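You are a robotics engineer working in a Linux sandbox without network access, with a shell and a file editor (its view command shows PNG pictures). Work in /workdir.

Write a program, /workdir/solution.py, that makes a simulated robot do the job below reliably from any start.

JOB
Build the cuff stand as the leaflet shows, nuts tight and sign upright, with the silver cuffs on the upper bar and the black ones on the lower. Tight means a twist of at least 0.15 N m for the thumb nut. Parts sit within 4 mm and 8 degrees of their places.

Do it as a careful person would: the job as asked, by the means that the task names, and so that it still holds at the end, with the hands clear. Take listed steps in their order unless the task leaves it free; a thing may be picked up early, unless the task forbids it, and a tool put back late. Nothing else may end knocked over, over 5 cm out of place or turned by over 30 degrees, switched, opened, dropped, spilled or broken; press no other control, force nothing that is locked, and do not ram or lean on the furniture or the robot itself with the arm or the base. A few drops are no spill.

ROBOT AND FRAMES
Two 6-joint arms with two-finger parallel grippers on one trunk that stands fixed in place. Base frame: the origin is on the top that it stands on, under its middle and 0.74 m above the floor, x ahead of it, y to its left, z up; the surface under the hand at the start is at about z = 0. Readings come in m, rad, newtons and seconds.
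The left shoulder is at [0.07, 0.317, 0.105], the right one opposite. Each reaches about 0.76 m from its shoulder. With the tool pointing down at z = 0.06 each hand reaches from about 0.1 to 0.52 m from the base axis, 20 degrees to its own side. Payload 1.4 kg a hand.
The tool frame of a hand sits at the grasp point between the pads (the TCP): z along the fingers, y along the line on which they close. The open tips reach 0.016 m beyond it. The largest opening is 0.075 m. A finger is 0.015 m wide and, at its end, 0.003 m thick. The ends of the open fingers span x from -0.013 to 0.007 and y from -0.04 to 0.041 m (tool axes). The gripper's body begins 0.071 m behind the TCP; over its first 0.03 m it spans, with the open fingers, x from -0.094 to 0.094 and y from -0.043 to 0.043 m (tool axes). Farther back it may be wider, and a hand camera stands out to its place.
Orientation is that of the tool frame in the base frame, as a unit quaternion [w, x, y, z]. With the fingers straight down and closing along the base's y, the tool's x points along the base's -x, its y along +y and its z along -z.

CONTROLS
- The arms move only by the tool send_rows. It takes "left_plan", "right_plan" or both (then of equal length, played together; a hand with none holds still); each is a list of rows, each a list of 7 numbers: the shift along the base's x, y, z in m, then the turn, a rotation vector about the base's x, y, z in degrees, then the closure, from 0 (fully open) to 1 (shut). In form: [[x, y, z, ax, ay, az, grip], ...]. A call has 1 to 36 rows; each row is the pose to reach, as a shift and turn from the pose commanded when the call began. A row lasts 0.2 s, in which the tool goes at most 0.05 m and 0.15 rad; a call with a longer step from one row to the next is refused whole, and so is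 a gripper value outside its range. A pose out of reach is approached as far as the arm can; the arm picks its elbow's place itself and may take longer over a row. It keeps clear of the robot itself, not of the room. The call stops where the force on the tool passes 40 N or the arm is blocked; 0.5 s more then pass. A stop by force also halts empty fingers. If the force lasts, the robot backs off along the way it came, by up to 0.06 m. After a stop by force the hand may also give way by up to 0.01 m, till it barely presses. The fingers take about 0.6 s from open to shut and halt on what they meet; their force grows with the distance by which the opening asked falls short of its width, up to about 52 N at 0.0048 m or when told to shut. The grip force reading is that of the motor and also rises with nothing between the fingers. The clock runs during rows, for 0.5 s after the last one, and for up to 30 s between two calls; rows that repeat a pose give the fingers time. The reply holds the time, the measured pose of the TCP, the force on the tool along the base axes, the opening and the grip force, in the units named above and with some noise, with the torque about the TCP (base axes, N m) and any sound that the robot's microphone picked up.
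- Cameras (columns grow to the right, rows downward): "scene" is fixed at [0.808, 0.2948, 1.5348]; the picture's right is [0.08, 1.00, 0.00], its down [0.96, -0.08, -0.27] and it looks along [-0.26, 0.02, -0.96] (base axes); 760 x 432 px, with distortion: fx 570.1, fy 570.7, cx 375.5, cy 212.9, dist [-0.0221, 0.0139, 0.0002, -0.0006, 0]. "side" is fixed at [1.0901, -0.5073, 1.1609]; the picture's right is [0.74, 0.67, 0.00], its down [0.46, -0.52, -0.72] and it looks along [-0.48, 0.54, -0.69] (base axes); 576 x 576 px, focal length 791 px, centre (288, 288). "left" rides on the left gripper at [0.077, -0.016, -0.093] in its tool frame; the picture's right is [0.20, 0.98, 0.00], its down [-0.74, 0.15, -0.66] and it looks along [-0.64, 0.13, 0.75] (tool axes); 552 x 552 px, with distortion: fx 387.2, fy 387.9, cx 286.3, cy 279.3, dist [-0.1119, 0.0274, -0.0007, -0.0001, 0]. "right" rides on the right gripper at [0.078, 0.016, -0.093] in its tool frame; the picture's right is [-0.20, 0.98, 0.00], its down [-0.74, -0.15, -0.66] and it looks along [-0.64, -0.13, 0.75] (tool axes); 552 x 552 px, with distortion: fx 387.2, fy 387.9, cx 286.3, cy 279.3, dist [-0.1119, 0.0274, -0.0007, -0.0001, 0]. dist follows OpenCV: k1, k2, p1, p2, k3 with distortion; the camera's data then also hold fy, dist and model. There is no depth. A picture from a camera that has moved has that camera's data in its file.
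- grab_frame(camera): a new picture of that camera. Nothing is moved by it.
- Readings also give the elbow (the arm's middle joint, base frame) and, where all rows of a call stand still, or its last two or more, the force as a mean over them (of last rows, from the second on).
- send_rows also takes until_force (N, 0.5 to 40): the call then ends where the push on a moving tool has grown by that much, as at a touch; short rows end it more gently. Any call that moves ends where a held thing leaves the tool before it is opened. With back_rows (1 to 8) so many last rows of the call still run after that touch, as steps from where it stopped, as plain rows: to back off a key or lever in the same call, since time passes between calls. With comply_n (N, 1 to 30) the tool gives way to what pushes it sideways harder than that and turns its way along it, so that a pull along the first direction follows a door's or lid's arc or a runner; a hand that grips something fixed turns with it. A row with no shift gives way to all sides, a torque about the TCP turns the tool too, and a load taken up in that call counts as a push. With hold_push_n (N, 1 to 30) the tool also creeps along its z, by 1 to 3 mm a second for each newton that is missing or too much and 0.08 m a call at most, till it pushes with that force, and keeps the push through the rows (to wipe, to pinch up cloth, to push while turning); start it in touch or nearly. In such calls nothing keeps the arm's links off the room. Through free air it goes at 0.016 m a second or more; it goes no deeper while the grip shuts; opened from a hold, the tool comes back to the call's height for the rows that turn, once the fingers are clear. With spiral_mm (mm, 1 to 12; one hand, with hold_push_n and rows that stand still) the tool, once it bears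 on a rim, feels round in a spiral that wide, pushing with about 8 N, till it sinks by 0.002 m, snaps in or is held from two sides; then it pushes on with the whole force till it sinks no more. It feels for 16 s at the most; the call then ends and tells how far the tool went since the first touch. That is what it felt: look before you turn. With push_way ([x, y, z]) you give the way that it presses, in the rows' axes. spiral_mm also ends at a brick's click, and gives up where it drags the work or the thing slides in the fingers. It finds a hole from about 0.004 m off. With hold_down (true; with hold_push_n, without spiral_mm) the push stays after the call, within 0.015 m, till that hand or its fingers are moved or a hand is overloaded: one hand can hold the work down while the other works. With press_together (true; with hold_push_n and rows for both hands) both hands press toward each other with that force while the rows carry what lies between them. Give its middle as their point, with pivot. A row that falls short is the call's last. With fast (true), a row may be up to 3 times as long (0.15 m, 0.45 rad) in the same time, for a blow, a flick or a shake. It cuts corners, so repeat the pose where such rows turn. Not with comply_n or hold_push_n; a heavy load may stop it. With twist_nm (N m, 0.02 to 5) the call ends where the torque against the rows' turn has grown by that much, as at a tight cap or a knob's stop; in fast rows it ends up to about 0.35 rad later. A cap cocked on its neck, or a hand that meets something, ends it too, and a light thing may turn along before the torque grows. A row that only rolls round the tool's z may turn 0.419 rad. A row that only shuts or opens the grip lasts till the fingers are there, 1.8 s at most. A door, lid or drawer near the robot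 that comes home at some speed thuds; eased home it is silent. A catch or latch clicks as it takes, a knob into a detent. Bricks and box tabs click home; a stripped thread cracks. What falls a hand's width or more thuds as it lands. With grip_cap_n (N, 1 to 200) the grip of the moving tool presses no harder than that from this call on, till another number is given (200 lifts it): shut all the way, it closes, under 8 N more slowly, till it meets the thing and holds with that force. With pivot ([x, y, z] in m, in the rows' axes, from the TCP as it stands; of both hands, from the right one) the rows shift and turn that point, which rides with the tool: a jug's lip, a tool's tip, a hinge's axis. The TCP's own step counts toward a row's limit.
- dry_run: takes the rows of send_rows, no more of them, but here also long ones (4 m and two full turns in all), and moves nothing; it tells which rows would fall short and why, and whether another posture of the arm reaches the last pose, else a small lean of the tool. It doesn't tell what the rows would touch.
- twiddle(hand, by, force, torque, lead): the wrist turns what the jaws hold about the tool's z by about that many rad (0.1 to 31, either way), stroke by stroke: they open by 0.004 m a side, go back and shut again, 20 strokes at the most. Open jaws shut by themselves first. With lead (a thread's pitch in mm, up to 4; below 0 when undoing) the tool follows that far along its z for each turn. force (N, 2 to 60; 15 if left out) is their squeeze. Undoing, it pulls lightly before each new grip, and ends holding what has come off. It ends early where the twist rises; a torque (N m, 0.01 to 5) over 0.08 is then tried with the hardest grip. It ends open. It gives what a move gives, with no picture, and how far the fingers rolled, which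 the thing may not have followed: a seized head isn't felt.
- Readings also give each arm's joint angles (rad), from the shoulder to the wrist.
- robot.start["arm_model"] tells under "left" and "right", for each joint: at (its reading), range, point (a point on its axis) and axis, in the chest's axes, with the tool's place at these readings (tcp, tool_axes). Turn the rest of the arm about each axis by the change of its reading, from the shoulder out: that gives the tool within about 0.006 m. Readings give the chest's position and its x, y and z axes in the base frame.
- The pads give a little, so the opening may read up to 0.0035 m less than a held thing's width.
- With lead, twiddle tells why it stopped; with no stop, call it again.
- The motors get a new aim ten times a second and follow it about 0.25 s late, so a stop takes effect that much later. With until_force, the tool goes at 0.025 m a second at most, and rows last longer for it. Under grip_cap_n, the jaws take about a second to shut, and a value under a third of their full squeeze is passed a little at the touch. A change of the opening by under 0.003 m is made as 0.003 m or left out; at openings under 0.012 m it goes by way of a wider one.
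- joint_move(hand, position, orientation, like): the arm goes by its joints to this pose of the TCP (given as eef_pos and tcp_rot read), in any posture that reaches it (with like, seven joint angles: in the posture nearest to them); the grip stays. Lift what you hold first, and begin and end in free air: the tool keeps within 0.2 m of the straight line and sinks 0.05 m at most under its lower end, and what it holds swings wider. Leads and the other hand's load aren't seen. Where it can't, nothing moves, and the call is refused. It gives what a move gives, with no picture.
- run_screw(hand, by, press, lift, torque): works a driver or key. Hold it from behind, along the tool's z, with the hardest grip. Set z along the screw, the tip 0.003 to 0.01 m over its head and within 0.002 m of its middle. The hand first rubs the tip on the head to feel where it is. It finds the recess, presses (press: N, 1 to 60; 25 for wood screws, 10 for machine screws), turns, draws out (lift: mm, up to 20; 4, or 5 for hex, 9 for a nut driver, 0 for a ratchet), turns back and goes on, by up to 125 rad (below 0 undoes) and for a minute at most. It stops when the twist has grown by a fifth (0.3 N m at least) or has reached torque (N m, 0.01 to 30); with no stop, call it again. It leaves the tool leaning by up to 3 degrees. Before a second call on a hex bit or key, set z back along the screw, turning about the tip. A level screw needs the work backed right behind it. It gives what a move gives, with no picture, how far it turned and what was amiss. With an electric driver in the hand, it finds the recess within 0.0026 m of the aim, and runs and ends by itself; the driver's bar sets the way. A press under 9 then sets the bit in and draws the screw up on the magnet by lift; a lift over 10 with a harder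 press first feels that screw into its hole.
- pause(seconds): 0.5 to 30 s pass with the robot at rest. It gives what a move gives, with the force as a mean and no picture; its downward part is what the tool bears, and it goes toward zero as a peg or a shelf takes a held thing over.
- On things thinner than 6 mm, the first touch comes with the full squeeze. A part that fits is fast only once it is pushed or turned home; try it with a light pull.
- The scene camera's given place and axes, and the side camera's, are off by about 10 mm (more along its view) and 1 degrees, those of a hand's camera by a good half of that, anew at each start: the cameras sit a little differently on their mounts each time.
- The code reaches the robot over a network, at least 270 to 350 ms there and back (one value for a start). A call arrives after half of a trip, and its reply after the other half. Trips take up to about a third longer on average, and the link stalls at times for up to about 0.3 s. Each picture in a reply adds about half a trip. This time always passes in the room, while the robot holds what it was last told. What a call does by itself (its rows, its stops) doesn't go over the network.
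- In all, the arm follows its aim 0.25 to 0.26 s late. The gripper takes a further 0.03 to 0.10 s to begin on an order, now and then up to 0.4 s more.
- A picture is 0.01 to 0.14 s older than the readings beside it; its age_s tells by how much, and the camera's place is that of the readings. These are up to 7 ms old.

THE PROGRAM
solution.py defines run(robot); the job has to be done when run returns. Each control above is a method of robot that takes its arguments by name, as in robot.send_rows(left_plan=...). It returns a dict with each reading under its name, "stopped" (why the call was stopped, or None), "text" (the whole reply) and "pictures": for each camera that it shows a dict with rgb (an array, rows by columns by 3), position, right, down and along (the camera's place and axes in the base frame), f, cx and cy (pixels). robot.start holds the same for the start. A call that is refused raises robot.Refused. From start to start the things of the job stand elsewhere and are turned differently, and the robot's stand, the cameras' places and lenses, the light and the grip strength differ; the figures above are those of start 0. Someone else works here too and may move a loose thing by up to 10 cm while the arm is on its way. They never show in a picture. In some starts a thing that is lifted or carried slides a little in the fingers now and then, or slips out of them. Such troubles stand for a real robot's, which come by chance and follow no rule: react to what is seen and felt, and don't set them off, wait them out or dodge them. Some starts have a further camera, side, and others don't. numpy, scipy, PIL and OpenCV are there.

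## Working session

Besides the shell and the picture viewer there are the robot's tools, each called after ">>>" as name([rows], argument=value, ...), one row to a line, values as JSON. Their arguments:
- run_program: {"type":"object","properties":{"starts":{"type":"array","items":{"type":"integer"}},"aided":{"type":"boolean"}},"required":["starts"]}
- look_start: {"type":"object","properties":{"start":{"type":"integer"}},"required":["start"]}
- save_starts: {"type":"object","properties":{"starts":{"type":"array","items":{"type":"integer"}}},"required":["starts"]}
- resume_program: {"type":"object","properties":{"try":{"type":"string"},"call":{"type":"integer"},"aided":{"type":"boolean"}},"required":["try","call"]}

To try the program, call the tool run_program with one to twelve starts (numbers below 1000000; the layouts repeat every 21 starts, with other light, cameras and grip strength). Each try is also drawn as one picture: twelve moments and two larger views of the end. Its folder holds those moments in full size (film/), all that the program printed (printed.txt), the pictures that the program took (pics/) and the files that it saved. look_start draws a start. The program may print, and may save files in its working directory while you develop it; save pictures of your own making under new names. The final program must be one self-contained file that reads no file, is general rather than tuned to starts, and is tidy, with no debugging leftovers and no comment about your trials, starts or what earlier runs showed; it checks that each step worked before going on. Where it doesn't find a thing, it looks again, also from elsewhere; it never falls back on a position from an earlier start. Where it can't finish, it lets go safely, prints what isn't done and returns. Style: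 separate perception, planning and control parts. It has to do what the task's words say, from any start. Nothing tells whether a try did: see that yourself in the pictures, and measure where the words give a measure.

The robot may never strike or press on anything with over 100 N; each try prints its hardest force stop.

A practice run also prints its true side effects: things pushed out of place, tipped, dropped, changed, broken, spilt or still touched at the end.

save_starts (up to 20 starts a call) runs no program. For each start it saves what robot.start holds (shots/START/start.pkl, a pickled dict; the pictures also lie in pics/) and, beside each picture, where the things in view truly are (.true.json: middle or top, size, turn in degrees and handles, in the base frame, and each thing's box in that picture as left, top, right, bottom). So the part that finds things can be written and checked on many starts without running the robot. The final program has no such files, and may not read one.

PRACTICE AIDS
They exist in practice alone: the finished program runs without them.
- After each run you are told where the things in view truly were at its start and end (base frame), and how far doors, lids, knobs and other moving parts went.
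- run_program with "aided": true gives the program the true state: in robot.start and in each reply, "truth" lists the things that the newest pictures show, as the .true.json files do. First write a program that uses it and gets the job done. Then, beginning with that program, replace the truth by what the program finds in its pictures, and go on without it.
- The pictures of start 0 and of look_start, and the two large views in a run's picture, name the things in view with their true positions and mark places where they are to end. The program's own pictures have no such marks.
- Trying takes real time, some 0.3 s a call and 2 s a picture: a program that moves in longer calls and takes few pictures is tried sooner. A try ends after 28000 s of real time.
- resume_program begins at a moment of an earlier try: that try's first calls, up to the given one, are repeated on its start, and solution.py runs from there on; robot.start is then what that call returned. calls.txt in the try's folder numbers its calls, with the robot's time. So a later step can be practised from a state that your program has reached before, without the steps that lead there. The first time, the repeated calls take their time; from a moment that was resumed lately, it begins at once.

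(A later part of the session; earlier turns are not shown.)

View /workdir/dev/m.png

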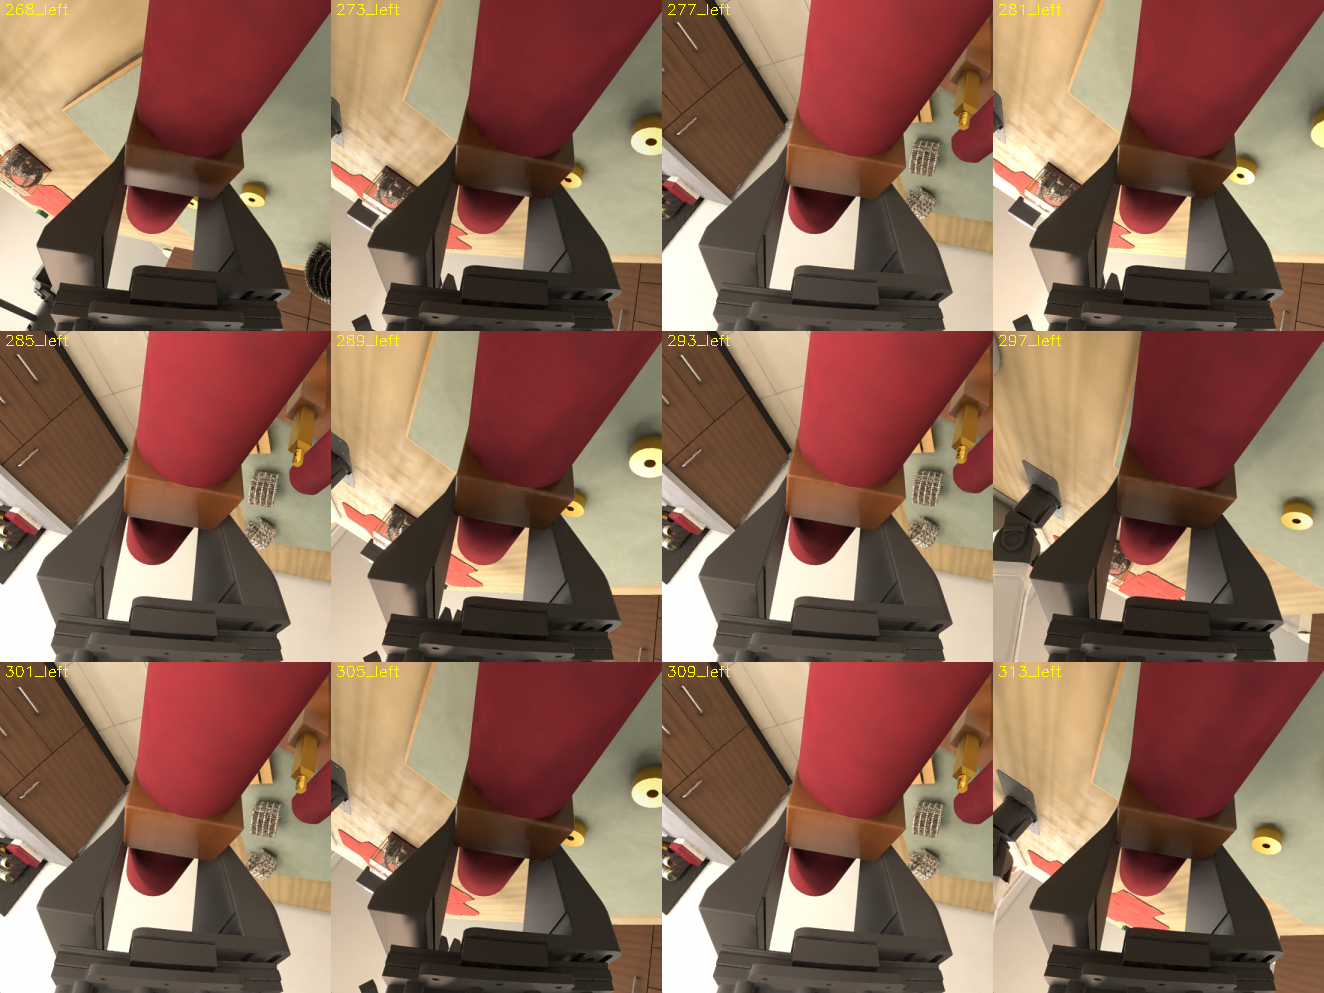

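```bash
cd /workdir; wc -l src/*; cat src/h_skills.py
```

```text
      0 src/__pycache__
      5 src/_head.txt
    234 src/a_geometry.py
    167 src/b_arm.py
    280 src/c_vision.py
    240 src/d_parts.py
    121 src/e2_eyes.py
    259 src/e3_finding.py
    191 src/e_belief.py
    561 src/f_planning.py
    111 src/g_control.py
    428 src/h_skills.py
    269 src/i_job.py
   2866 total
from g_control import *  # dev


# ----------------------------------------------------------------------------------------------
# Control: the skills, each of which looks before it acts and checks afterwards
# ----------------------------------------------------------------------------------------------

# Places (mm) to try around the aim: along the hand camera's view, where it is least sure, and across.
PROBES = np.array([(0, 0), (-2, 0), (2, 0), (0, 1.5), (0, -1.5), (-4, 0), (4, 0), (0, 0), (-2, 1.5), (2, -1.5), (2, 1.5),
                   (-2, -1.5)])
NUT_OPENING = 0.035
STIFF, TIGHT = 0.12, 0.3  # N m beyond the wrist's own friction
POST_PLAY = 6.5 * DEG     # how far a post can turn in its hole, from stop to stop


class Worker:
    def __init__(self, robot):
        arm = Arm(robot.start['arm_model']['left'], np.array(robot.start['chest position']))
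        self.belief = Belief(arm, arm.backward(read_pose(robot.start)), read_pose(robot.start, 'right'))
        self.eyes, self.scout = Eyes(robot, self.belief), Scout(robot, self.belief)
        self.planner, self.hand = Planner(self.belief), Hand(robot, self.belief)
        self.held = self.grasp = self.first_opening = None
        self.way_out, self.out_opening = [], None

    # Getting about

    def held_balls(self):
        return self.held.balls if self.held else None

    def tool_for(self, T, seat=None):
        """The tool's pose that puts the held part at T, in the world or on a seat."""
        return (T if seat is None else self.belief.where(seat) @ T) @ inverse(self.held.T)

    def travel(self, posture, opening=None):
        if np.isnan(posture).any():
            raise Trouble('a pose is out of reach')
        route = self.planner.route(self.hand.posture, posture, max(self.belief.opening, opening or 0), self.held_balls())
        self.way_out = []
        self.hand.trim *= 0
        self.hand.follow(route, self.held.kind.pace if self.held else 0.95, opening)

    def come_near(self, T, opening=None):
        """Travels to where work among the things begins, and makes sure that none has been moved to there."""
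        self.travel(self.hand.posture_for(T), opening)
        self.scout.notice_moves()
        for body in self.belief.stock:
            if body.state == SIGHTED and apart(body.T, T)[0] < 0.2:
                raise Trouble(f'the {body.name} seems to have been moved')

    def has_lost_part(self):
        self.hand.grip(0, self.hand.squeeze)
        return self.belief.opening < 0.3 * self.grasp.width

    def back_out(self):
        """After trouble: forgets a part that has been lost, and goes back the way the hand came."""
        hand, way = self.hand, self.way_out
        if self.held and self.has_lost_part():
            self.scout.give_up_on(self.held)
            self.held.fallen = True
            self.held, self.belief.load = None, 0.0
        if way:
            nearest = np.argmin([np.dot(apart(hand.T, T), (1, 0.1)) for T in way])
            self.way_out = []
            hand.line(*way[nearest:], opening=None if self.held else self.out_opening)
        if self.held is self.belief.base:
            self.release_base(self.belief.where(self.held))

    # Looking

    def look(self, *bodies):
        """Takes a picture, learns the arm's errors from it, and tells for each body whether it shows."""
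        belief, eyes = self.belief, self.eyes
        eyes.snap()
        if not self.held and belief.opening > 0.03:
            eyes.see_fingers()
        if belief.base.state == SURE and belief.base not in bodies and eyes.share_in_view(belief.base) > 0.15:
            eyes.see(belief.base)
        return [eyes.see(body) for body in bodies]

    def look_toward(self, point, distance, body=None, **view):
        self.travel(self.planner.viewpoint(point, self.hand.posture, distance, body, self.held_balls(), **view))
        self.look()

    def look_at(self, body, distance=0.2, **view):
        self.look_toward(carry(self.belief.where(body), body.kind.shape.corners.mean(0)), distance, body, **view)

    def bars_on(self, post):
        return [body for body in self.belief.things() if body.kind is BAR and body.parent is post]

    def look_at_seat(self, seat, degrees):
        """Looks at a seat, or at its post and bar, which may have shifted in their play by about so much."""
        belief = self.belief
        post = seat.parent if seat.kind is BAR else seat
        parts = [post, *self.bars_on(post)]
        if isinstance(post.kind, Post):
            for body in parts:
                belief.loosen(body, spread(0.05, degrees if body is post else (0, 0, degrees)))
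        return any(self.look(*parts[::-1]))

    def doubt(self, body):
        """A thing may not be as it was believed to be. It is looked at anew; if that did not help, searched for."""
        body = body.parent if body.parent is self.belief.holder else body
        body.doubted = not body.doubted
        if not body.doubted and body.parent is None and body is not self.belief.base:
            return self.scout.give_up_on(body)
        self.belief.loosen(body, level_spread(self.belief.where(body), (12, 12, 0), (0, 0, 5)))
        body.state, body.fallen = SIGHTED, True

    def distrust(self, body, complaint):
        self.doubt(body)
        raise Trouble(complaint)

    # Taking and letting go

    def grab(self, body, grasp):
        """Closes the fingers on a part."""
        belief, hand = self.belief, self.hand
        if self.held:
            raise Trouble(f'the {self.held.name} is still in the hand')
        before = belief.where(body)
        self.come_near(before @ grasp.T @ shift(z=-BACK_OFF), grasp.opening)
        self.look()
        if not self.eyes.see_lying(body) and self.eyes.share_in_view(body) > 0.2:
            self.distrust(body, f'the {body.name} is not where it was')
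        if apart(before, belief.where(body))[1] > 35 * DEG or not self.planner.can_take(body, grasp):
            raise Trouble(f'the {body.name} lies otherwise than it seemed')
        self.way_out, self.out_opening = [hand.wanted], grasp.opening
        hand.settle(belief.where(body) @ grasp.T @ shift(z=-0.02), 1.5 * MM, 1)
        hand.line(belief.where(body) @ grasp.T)
        hand.grip(0, body.kind.squeeze)
        if not -min(0.005, grasp.width / 2) < belief.opening - grasp.width < 0.002:
            self.distrust(body, f'the fingers did not close on the {body.name}')
        belief.attach(body, belief.hand)
        body.doubted = False
        self.held, self.grasp, self.first_opening, belief.load = body, grasp, belief.opening, body.kind.weight
        belief.loosen(body, self.in_fingers((0.5, 3, 0.5), (3, 0.5, 3)))
        self.square(1)

    def take(self, body, grasp):
        """Grips a part, lifts it a little, and sees how it sits in the fingers."""
        self.grab(body, grasp)
        self.way_out = [shift(z=LIFT) @ self.hand.wanted]
        self.hand.line(*self.way_out)
        self.look()
        self.check_hold()

    def square(self, degrees):
        """Takes in that closing has brought the held part square between the pads, to within so much."""
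        frame = self.belief.between(self.belief.hand, self.held) @ self.grasp.T
        self.belief.observe(frame, pose(), np.linalg.inv(spread((500, 0.4, 500), (degrees, 500, degrees))))

    def in_fingers(self, shifts_mm, turns_deg):
        """A spread of the held part that is given in the tool's axes."""
        A = adjoint(inverse(self.held.T))
        return A @ spread(shifts_mm, turns_deg) @ A.T

    def check_hold(self):
        """Finds in the last picture how the held part sits, allowing for a slide."""
        self.belief.loosen(self.held, self.in_fingers(*self.held.kind.creep))
        if not any(self.eyes.see(self.held, self.in_fingers((4 * k, 0.3, 4 * k), (k, 6 * k, k))) for k in (1, 3)):
            raise Trouble(f'the {self.held.name} does not show in the fingers')
        if self.held.kind.flat:
            self.square(0.35)

    def check_grip(self):
        """A part that has slid off the faces it was taken by is no longer fit to be put in place."""
        if self.first_opening - self.belief.opening > 0.0025:
            raise Trouble(f'the {self.held.name} has slid too far in the fingers')

    def let_go(self, T, covariance, seat=None):
        """Opens the fingers a little, leaving the part at T, and backs them away."""
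        belief, hand, body = self.belief, self.hand, self.held
        self.held, belief.load = None, 0.0
        belief.place(body, T, covariance, seat)
        self.way_out, self.out_opening = [hand.wanted @ shift(z=-0.035)], min(self.grasp.width + LET_GO, FULL_OPENING)
        hand.grip(self.out_opening)
        hand.line(*self.way_out)

    def set_down(self, way):
        hand, body = self.hand, self.held
        self.come_near(self.tool_for(way[0]))
        self.look()
        self.check_hold()
        self.way_out = [hand.wanted]
        hand.settle(self.tool_for(shift(z=0.005) @ way[-1]), 1.5 * MM, 1)
        hand.line(self.tool_for(shift(z=-0.001) @ way[-1]))
        self.let_go(way[-1], level_spread(way[-1], (2.5, 2.5, 0.3), (0.3, 0.3, 3)))
        self.look()
        if not self.eyes.see_lying(body):
            self.doubt(body)

    def put_back(self):
        """Frees the hand: the sign goes back into its holder, another part to a free place."""
        belief = self.belief
        if self.held is belief.sign:
            self.insert(belief.holder, self.way_on(belief.holder, INTO_HOLDER))
            self.let_go(INTO_HOLDER[-1], SIGN.play, belief.holder)
        elif self.held:
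            self.set_down(self.planner.lay_down(self.held, self.grasp))

    # Moving the base

    def dip_into_base(self, grasp, aside=0.0):
        """Lowers the fingertips into the base's holes, so far aside from the aim; tells how deep they are."""
        hand, base = self.hand, self.belief.base
        aim = grasp.T @ shift(x=aside)
        for height in (0.004, -0.008):
            if not self.look(base)[0]:
                self.distrust(base, 'the base is not where it was')
            self.way_out, self.out_opening = [shift(z=0.03) @ base.T @ aim], grasp.opening
            (hand.settle if height > 0 else hand.line)(shift(z=height) @ base.T @ aim)
        print('sunk', (base.T @ aim - hand.T)[2, 3])  # dev
        return (base.T @ aim - hand.T)[2, 3]

    def drag_base(self, plan):
        hand, base = self.hand, self.belief.base
        self.come_near(shift(z=0.03) @ base.T @ plan.grasp.T, 0.0)
        if self.dip_into_base(plan.grasp) < 0.003:
            raise Trouble('the fingertips did not get into the hole of the base')
        start, pull, moved = hand.T, (plan.way[-1] - plan.way[0])[:3, 3], 0
        for lead in (0.02 * unit(pull) + 0.002 * Z, 0):
            hand.line(pose(pull - moved + lead) @ hand.wanted)
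            moved = (hand.T - start)[:3, 3] * [1, 1, 0]
        print('dragged', moved, pull)  # dev
        hand.line(pose(moved) @ start)
        self.release_base(pose(moved) @ base.T)

    def carry_base(self, plan):
        belief, hand, base, grasp = self.belief, self.hand, self.belief.base, plan.grasp
        self.come_near(shift(z=0.03) @ base.T @ grasp.T, grasp.opening)
        for aside in (0, 0, 1.5 * MM, -1.5 * MM):
            self.dip_into_base(grasp, aside)
            hand.grip(0, BASE.squeeze)
            if abs(belief.opening - grasp.width) < 0.003:
                break
            hand.line(*self.way_out, opening=grasp.opening)
        else:
            raise Trouble('the fingertips did not get into the holes of the base')
        belief.attach(base, belief.hand)
        self.held, self.grasp, belief.load = base, grasp, BASE.weight
        tools = [self.tool_for(T) for T in plan.way]
        self.way_out = tools[-2::-1]
        hand.line(tools[1])
        hand.line(*tools[2:-1], pace=0.5)
        hand.line(shift(z=0.001) @ tools[-1])
        self.release_base(plan.way[-1])

    def release_base(self, T):
        """Takes the fingertips out of the base, which stands at about T, and finds it anew."""
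        belief, hand, base = self.belief, self.hand, self.belief.base
        if self.held:
            self.held, belief.load = None, 0.0
            hand.line(shift(z=-0.001) @ hand.wanted, opening=HOLE_OPENING)
        level = shift(*T[:2, 3], BOARD_TOP) @ turn(Z, heading(T[:3, 0])) @ BASE.rest
        belief.place(base, level, spread((4, 4, 0.3), (0.2, 0.2, 3)))
        self.way_out = []
        hand.line(shift(z=0.04) @ hand.wanted)
        if not self.look(base)[0]:
            self.distrust(base, 'the base is not where it was put')

    # Fitting parts; ways are in the seat's axes

    def way_on(self, seat, way):
        """That twin of a way which suits the held part as it sits in the fingers."""
        at = self.belief.where(seat)
        return inverse(at) @ self.planner.way_for(self.held, [at @ way @ twin for twin in self.held.kind.twins])

    def shortfall(self, seat, place):
        """How far the held part is from a place on the seat."""
        return (inverse(self.belief.where(seat)) @ self.belief.where(self.held) - place)[:3, 3]

    def sight_in(self, seat, degrees=0.2):
        """Looks at the held part and its seat together."""
        seen = self.look_at_seat(seat, degrees)
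        self.check_hold()
        return seen

    def approach(self, seat, way):
        """Brings the held part to the start of its way. A bar halts beside it first, as it hides its post from there."""
        belief, eyes, footing = self.belief, self.eyes, seat if seat.parent is None else self.belief.base
        for confirmed in (False, True):
            start = self.tool_for(way[0], seat)
            self.come_near(self.planner.beside(start, self.held, seat) if self.held.kind is BAR else start)
            if self.sight_in(seat, 1) or confirmed:
                break
            if eyes.share_in_view(seat) < 0.15 and (eyes.share_in_view(footing) < 0.15 or eyes.see(footing)):
                break
            self.look_at(seat, 0.26)
            if not (self.look_at_seat(seat, 3) or eyes.see(footing)):
                self.distrust(footing, f'the {seat.name} is not where it was')
        self.check_grip()
        self.planner.way_for(self.held, [belief.where(seat) @ way])
        self.out_opening = None
        if self.held.kind is BAR:
            self.hand.line(self.tool_for(way[0], seat))

    def line_up(self, seat, place, within, tries=3):
        """Brings the held part to a place in free air; tells whether it is seen to be there."""
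        for _ in range(tries):
            self.hand.settle(self.tool_for(place, seat), 0.6 * within, 2)
            self.sight_in(seat)
            print('off', self.shortfall(seat, place) * 1000, motion_between(self.belief.where(seat) @ place, self.belief.where(self.held))[3:] / DEG)  # dev
            if np.linalg.norm(self.shortfall(seat, place)) < within:
                return True
        return False

    def insert(self, seat, way):
        """Lowers the held part into or over its seat, trying places around the aim till it enters."""
        hand, (above, near, _, home) = self.hand, way[:4]
        travel = near[2, 3] - home[2, 3] - 0.003
        probe = min(0.005, travel + 0.0005)
        self.approach(seat, way)
        across = unit((inverse(self.belief.where(seat)) @ hand.T)[:3, 1] * [1, 1, 0])
        for ahead, aside in 0.7 * PROBES[:, ::-1] if self.held.kind is SIGN else PROBES:
            off = pose((ahead * np.cross(Z, across) + aside * across) * MM)
            self.way_out = [self.tool_for(off @ above, seat)]
            self.line_up(seat, off @ near, 1.5 * MM)
            inside = shift(z=-0.003 - probe) @ off @ near
            hand.line(self.tool_for(inside, seat), pace=0.1)
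            print('entered', ahead, aside, self.shortfall(seat, inside) * 1000)  # dev
            if self.shortfall(seat, inside)[2] < probe / 2 and self.push_home(seat, off @ home) < max(travel / 2, 0.002):
                return
            hand.line(self.tool_for(shift(z=0.002) @ off @ near, seat))
        raise Trouble(f'the {self.held.name} does not go in')

    def push_home(self, seat, home):
        """Lowers a part that has entered by small steps, stopping where it sticks; tells how high it has stayed."""
        height = self.shortfall(seat, home)[2]
        for _ in range(2):
            for aim in np.linspace(height, -0.003, int(max(height, 0) / 0.009) + 2)[1:]:
                self.hand.line(self.tool_for(shift(z=aim) @ home, seat), pace=0.2)
                if self.shortfall(seat, home)[2] > aim + 0.004:
                    break
            self.sight_in(seat, 0.5)
            height = self.shortfall(seat, home)[2]
            print('home', self.shortfall(seat, home) * 1000)  # dev
            if height < 0.002:
                break
        self.hand.line(self.tool_for(shift(z=height - 0.001) @ home, seat))
        return height

    def slide_on(self, bar, way):
        """Slides the held cuff over the end of a bar to its place."""
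        self.approach(bar, way)
        self.way_out = [self.tool_for(place, bar) for place in way[3::-1]]
        for place in way[1:3]:
            if not self.line_up(bar, place, 0.0025):
                raise Trouble(f'the {self.held.name} does not slide on')
        self.hang(bar, way)

    def hang(self, bar, way):
        """Centres the cuff round the bar, as it would roll from anywhere else, and lowers it till it all but hangs."""
        self.line_up(bar, way[-2], 1.2 * MM, 4)
        self.hand.settle(self.tool_for(shift(z=0.0015) @ way[-1], bar), 0.6 * MM, 2)

    def start_thread(self, post, way):
        self.hand.line(*(self.tool_for(place, post) for place in way[4:]), pace=0.6, push=2)

    def off_thread(self, nut):
        """Whether a nut sits lower on its stud than its turns can have brought it."""
        return nut.T[2, 3] + nut.wound < (nut.parent.kind.body + BAR_WIDTH + NUT_HEIGHT / 2 + THREAD - 4) * MM

    def screw_down(self, nut, post):
        """Turns a nut down its stud, stroke by stroke, till it sits on the bar and bears the twist."""
        belief, hand = self.belief, self.hand
        (stroke, door), twists, stiff = self.planner.nut_stroke(nut), [], False
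        descent = shift(z=-PITCH * MM * (len(stroke) - 1) * STROKE_STEP / (2 * np.pi))
        home = (post.kind.body + BAR_WIDTH + NUT_HEIGHT / 2) * MM

        def tools(first, last):
            return pose(belief.where(nut)[:3, 3]) @ stroke[np.linspace(first, last, abs(last - first) // 3 + 2, dtype=int)]

        def find_nut(degrees):
            belief.loosen(nut, spread((0.15, 0.15, 0.5), 0.1))
            self.look_at_seat(post, degrees)
            if not self.eyes.see(nut, spread((3, 3, 2), 2)):
                raise Trouble(f'the {nut.name} does not show on its stud')
            if self.off_thread(nut):
                raise Trouble(f'the {nut.name} has not caught the thread')

        self.travel(hand.posture_for(tools(door, door)[0] @ shift(z=-0.03)), NUT_OPENING)
        find_nut(1)
        self.way_out, self.out_opening = [*tools(0, door), hand.wanted], NUT_OPENING
        hand.line(tools(door, door)[0])
        hand.line(*tools(door, 0), pace=0.95)
        for count in range(round(1.5 * THREAD * MM / -descent[2, 3])):
            if stiff or count % 4 == 0:
                find_nut(1)
                print('STROKE', count, nut.T[:3, 3] * 1000, home, np.round(twists, 2))  # dev
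                hand.line(tools(0, 0)[0])
            down = nut.T[2, 3] < home + 0.002
            if down and (stiff or not twists) and self.bears_twist(belief.where(nut)[:3, 3], twists):
                self.straighten(post, belief.where(nut)[:3, 3])
                break
            hand.squeeze, nut.wound = NUT.squeeze, nut.wound - descent[2, 3]
            hand.line(*tools(0, len(stroke) - 1), pace=0.95, opening=0, push=1)
            twists.append(hand.reply['left_torque'][2])
            stiff = twists[-1] > np.median(twists) + STIFF or nut.T[2, 3] < home - 0.001
            nut.T = nut.T if stiff else descent @ nut.T
            hand.line(*tools(len(stroke) - 1, 0), pace=0.95, opening=NUT_OPENING)
        else:
            raise Trouble(f'the {nut.name} does not get tight')
        hand.line(*tools(0, door), pace=0.95, opening=NUT_OPENING)
        hand.line(hand.wanted @ shift(z=-0.03))

    def bears_twist(self, centre, free_twists):
        """With the hardest grip, twists the nut on by small steps; tells whether it has stood firm."""
        hand, friction = self.hand, np.median(free_twists) if len(free_twists) > 3 else 0.1
        hand.grip(0)
        for _ in range(12):
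            hand.line(swung(hand.wanted, centre, -2 * DEG))
            if hand.reply['left_torque'][2] > friction + TIGHT:
                return True
        hand.grip(NUT_OPENING)
        return False

    def straighten(self, post, centre):
        """Tightening has turned the post to its stop. With the fingers on the nut, turns it till its bar lies straight."""
        belief, hand, start = self.belief, self.hand, self.hand.wanted
        angle = unwound = rotation_vector(hand.T[:3, :3] @ start[:3, :3].T)[2]
        for _ in range(4):
            hand.line(swung(start, centre, angle))
            self.look_at_seat(post, 3)
            skew = wrap(heading(belief.between(belief.base, self.bars_on(post)[0]).T[:3, 0]), np.pi)
            print('skew', round(angle / DEG, 1), round(skew / DEG, 1), hand.reply['left_torque'])  # dev
            angle, before = np.clip(angle - skew, -POST_PLAY, unwound + POST_PLAY), angle
            if abs(angle - before) < 1 * DEG:
                breakwc: src/__pycache__: Is a directory
```

```bash
cd /workdir; cat src/i_job.py
```

```text
from h_skills import *  # dev


# ----------------------------------------------------------------------------------------------
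# The job. Each step can be begun again after trouble, and goes on from how things then stand
# ----------------------------------------------------------------------------------------------

TRIES = 6
LOOKOUTS = [(0.3, -0.22, 0), (0.3, 0.28, 0), (0.33, 0.03, 0)]  # spots to look toward, from the arm's foot
PLACE_TOLERANCE, TURN_TOLERANCE = 0.004, 8 * DEG


class Job(Worker):
    def __init__(self, robot):
        super().__init__(robot)
        self.first_picture = Picture(robot.start['pictures']['scene'])
        self.fitted = {'base': self.belief.base}

    # Knowing where things are

    def survey(self):
        self.scout.search(self.first_picture, self.belief.scene)
        posture = self.hand.posture
        self.hand.follow([np.r_[max(posture[0], -20 * DEG), posture[1:]]], pace=0.6)
        self.take_stock()

    def take_stock(self):
        """Makes sure of where each loose thing lies, looking from place after place for what is missing."""
        belief, scout = self.belief, self.scout
        self.confirm_sighted()
        scout.mistakes = []
        for strictness, lookout in itertools.product((1, 0.55), LOOKOUTS):
            for body in scout.missing():
                body.fallen |= strictness < 1
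            if scout.missing():
                self.look_toward(belief.arm.foot + lookout, 0.3)
                scout.search(scout.scene_picture(), belief.scene, strictness)
                scout.search(self.eyes.picture, belief.camera, strictness)
                self.confirm_sighted()
        for body in scout.missing():
            if body is not belief.holder or belief.sign.parent is body:
                raise Trouble(f'a {body.name} is nowhere to be found')

    def confirm_sighted(self):
        """Takes a closer look at all that was only sighted; at the base first, which tells the arm's errors best."""
        belief = self.belief
        while belief.base.state != MISSING:
            waiting = [body for body in belief.stock if body.state == SIGHTED]
            if not waiting:
                break
            body = min(waiting, key=lambda body: (body is not belief.base, apart(belief.where(body), self.hand.T)[0]))
            for distance in (0.22, 0.19):
                if body.state == SIGHTED:
                    self.look_at(body, distance)
                    self.recognise(body)
            if body.state == SIGHTED:
                self.scout.give_up_on(body)
            for other in waiting if belief.base.state == SURE else []:
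                close = other.state == SIGHTED and apart(belief.where(other), belief.where(belief.camera))[0] < 0.3
                if close and self.eyes.share_in_view(other) > 0.85:
                    self.recognise(other)
        for body in belief.stock:
            if body.fallen and body.kind.rolls and body.state == SURE:
                body.fallen = False
                self.look_at(body, 0.17, along=2 * belief.where(body)[:3, 0])
                self.eyes.see_lying(body)

    def recognise(self, body):
        sign, before = self.belief.sign, self.belief.snapshot()
        if self.eyes.recognise(body) and (sign.parent is not body or body.kind is BASE or self.eyes.see(sign)):
            body.state = SURE
            self.scout.drop_doubles(body)
        else:
            self.belief.restore(before)

    def loose(self, kind):
        return [body for body in self.belief.things() if body.kind is kind and body not in self.fitted.values()]

    # Getting ready

    def place_base(self):
        planner = self.planner
        for _ in range(4):
            self.take_stock()
            if planner.handy(self.belief.base.T):
                return
            plan = planner.base_move()
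            if plan.grasp:
                return self.carry_base(plan)
            self.drag_base(planner.base_drag())
        raise Trouble('there is no way to turn the base')

    def shift_part(self, body, plan):
        self.take(body, plan.grasp)
        self.set_down(plan.way)
        self.confirm_sighted()

    def make_room(self):
        """Lays aside the parts that are hard to get at, or will be once the stand has grown."""
        base, planner = self.belief.base, self.planner
        self.take_stock()
        last_steps = {step.kind: (ways, built) for step, ways, built in imagined(base.T) if step.kind is not SIGN}
        for kind, (ways, built) in last_steps.items():
            for body in self.loose(kind):
                later = planner.room(body).plus(built)
                if planner.take_strain(body, later) > 5:
                    plan = planner.regrasp(kind, body.T, ways, planner.room(body), later)
                    plan = plan if plan.cost < 7 else min(plan, planner.rescue(body, later), key=lambda plan: plan.cost)
                    print('aside', body.name, planner.take_strain(body, later), plan.cost)  # dev
                    if plan.grasp:
                        self.shift_part(body, plan)

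    # The leaflet's steps

    def ways_for(self, step):
        return [self.belief.where(self.fitted[step.seat]) @ step.way @ twin for twin in step.kind.twins]

    def fetch(self, step):
        """Takes up a part for the step in a grasp that serves it, if need be by laying it down once."""
        belief, planner = self.belief, self.planner
        for turn_count in range(4):
            self.take_stock()
            ways = self.ways_for(step)
            parts = [(body, belief.where(body), planner.room(body)) for body in self.loose(step.kind)]
            plan, body = best_of((planner.transfer(step.kind, T, ways, room), body) for body, T, room in parts)
            print('direct', plan.cost)  # dev
            if step.kind is not SIGN and plan.cost > 4 + 3 * turn_count:
                detour, other = best_of((planner.regrasp(step.kind, T, ways, room, room), body) for body, T, room in parts)
                print('detour', detour.cost)  # dev
                if not (plan.grasp or detour.grasp):
                    detour, other = best_of((planner.rescue(body, room), body) for body, _, room in parts)
                    print('detour rescue', detour.cost)  # dev
                if detour.cost + 1 < plan.cost:
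                    self.shift_part(other, detour)
                    continue
            if plan.grasp:
                return self.take(body, plan.grasp)
            break
        planner.pools.clear()
        raise Trouble(f'there is no way to take the {step.name}')

    def put_on(self, step):
        seat = self.fitted[step.seat]
        if not (self.held and self.held.kind is step.kind):
            self.fetch(step)
        self.check_grip()
        way = self.way_on(seat, step.way)
        try:
            (self.slide_on if isinstance(step.kind, Cuff) else self.insert)(seat, way)
            if step.kind is NUT:
                self.start_thread(seat, way)
        except Trouble:
            on_its_way = np.linalg.norm(self.shortfall(seat, way[3])) < apart(way[1], way[3])[0] + 0.002
            if not (on_its_way and self.has_lost_part()):
                raise
        self.leave_on(step)

    def leave_on(self, step):
        self.fitted[step.name] = self.held
        self.let_go(step.way[-1], step.kind.play, self.fitted[step.seat])

    def misfit(self, step):
        """How far a fitted part is seen to be from its place, as a share of what the job allows."""
        body, seat = self.fitted[step.name], self.fitted[step.seat]
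        for distance in (None, 0.17, 0.22):
            if distance:
                self.look_at(body, distance)
            self.look_at_seat(seat, 0.5)
            if self.eyes.share_in_view(body) > 0.2 and self.eyes.see(body, spread((6, 6, 8), 8)):
                break
        else:
            self.scout.give_up_on(self.fitted.pop(step.name))
            body.fallen = True
            raise Trouble(f'the {step.name} is not on the stand')
        body.state, off = SURE, motion_between(step.way[-1], body.T)
        print('fitted', off * np.repeat([1000, 57.3], 3))  # dev
        if isinstance(step.kind, Cuff):
            return max(abs(off[0]) / PLACE_TOLERANCE, abs(off[3]) / TURN_TOLERANCE)
        if np.hypot(*off[:2]) > 0.006:
            self.belief.attach(self.fitted.pop(step.name), None)
            raise Trouble(f'the {step.name} has missed its place')
        return 2.0 * self.off_thread(body) if step.kind is NUT else off[2] / PLACE_TOLERANCE

    def adjust(self, step):
        """Takes hold of a part that sits amiss, and puts it right."""
        belief, body, seat = self.belief, self.fitted[step.name], self.fitted[step.seat]
        if step.kind is SIGN:
            del self.fitted[step.name]
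            return self.put_on(step)
        ways = self.ways_for(step) if step.kind is NUT else [belief.where(seat) @ step.way[-2:]]
        plan = self.planner.transfer(step.kind, belief.where(body), ways, self.planner.room(body))
        if not plan.grasp:
            raise Trouble(f'the {step.name} sits amiss and is out of reach')
        if step.kind is NUT:
            self.take(body, plan.grasp)
            return self.put_on(step)
        self.grab(body, plan.grasp)
        try:
            self.sight_in(seat, 0.5)
            self.hang(seat, step.way) if isinstance(step.kind, Cuff) else self.push_home(seat, step.way[-1])
        finally:
            self.leave_on(step)

    def fit(self, step):
        if step.name in self.fitted and self.fitted[step.name].parent is not self.fitted[step.seat]:
            del self.fitted[step.name]
        if step.name not in self.fitted:
            self.put_on(step)
        for allowed in (0.5, 0.65, 1.0):
            if self.misfit(step) < allowed:
                break
            self.adjust(step)
        else:
            raise Trouble(f'the {step.name} does not sit right')
        if step.kind is NUT:
            self.screw_down(self.fitted[step.name], self.fitted[step.seat])

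    def inspect(self):
        """Looks once more at the parts that no nut holds, and puts right what has shifted."""
        for step in LEAFLET[::-1]:
            if step.kind is SIGN or isinstance(step.kind, Cuff):
                self.fit(step)

    # The whole

    def steps(self):
        return [('finding the parts', self.survey), ('placing the base', self.place_base), ('making room', self.make_room),
                *((step.name, functools.partial(self.fit, step)) for step in LEAFLET), ('last check', self.inspect)]

    def recover(self):
        self.back_out()
        try:
            self.confirm_sighted()
            self.put_back()
        except Trouble:
            self.back_out()

    def attempt(self, name, action):
        """Tries a step till it has worked; tells whether it has."""
        for count in range(TRIES):
            try:
                if count:
                    self.recover()
                action()
                return True
            except Trouble as trouble:
                print(f'{name}: {trouble}')
                import traceback, sys; traceback.print_exc(file=sys.stdout)  # dev
        return False

    def withdraw(self):
        """Frees the hand and raises it, well away from the stand."""
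        self.recover()
        base = self.belief.base
        right_of_arm = base.T is not None and base.T[1, 3] < self.belief.arm.foot[1]
        self.travel(np.r_[(-35 if right_of_arm else 45) * DEG, Router.RAISED[1:]])

    def do(self):
        """Does the job as far as it can; gives the names of the steps that are not done."""
        steps = self.steps()
        while steps and self.attempt(*steps[0]):
            del steps[0]
        self.attempt('withdrawing', self.withdraw)
        return [name for name, _ in steps]


def run(robot):
    undone = Job(robot).do()
    print('Not done: ' + ', '.join(undone) if undone else 'The cuff stand is built.')
```

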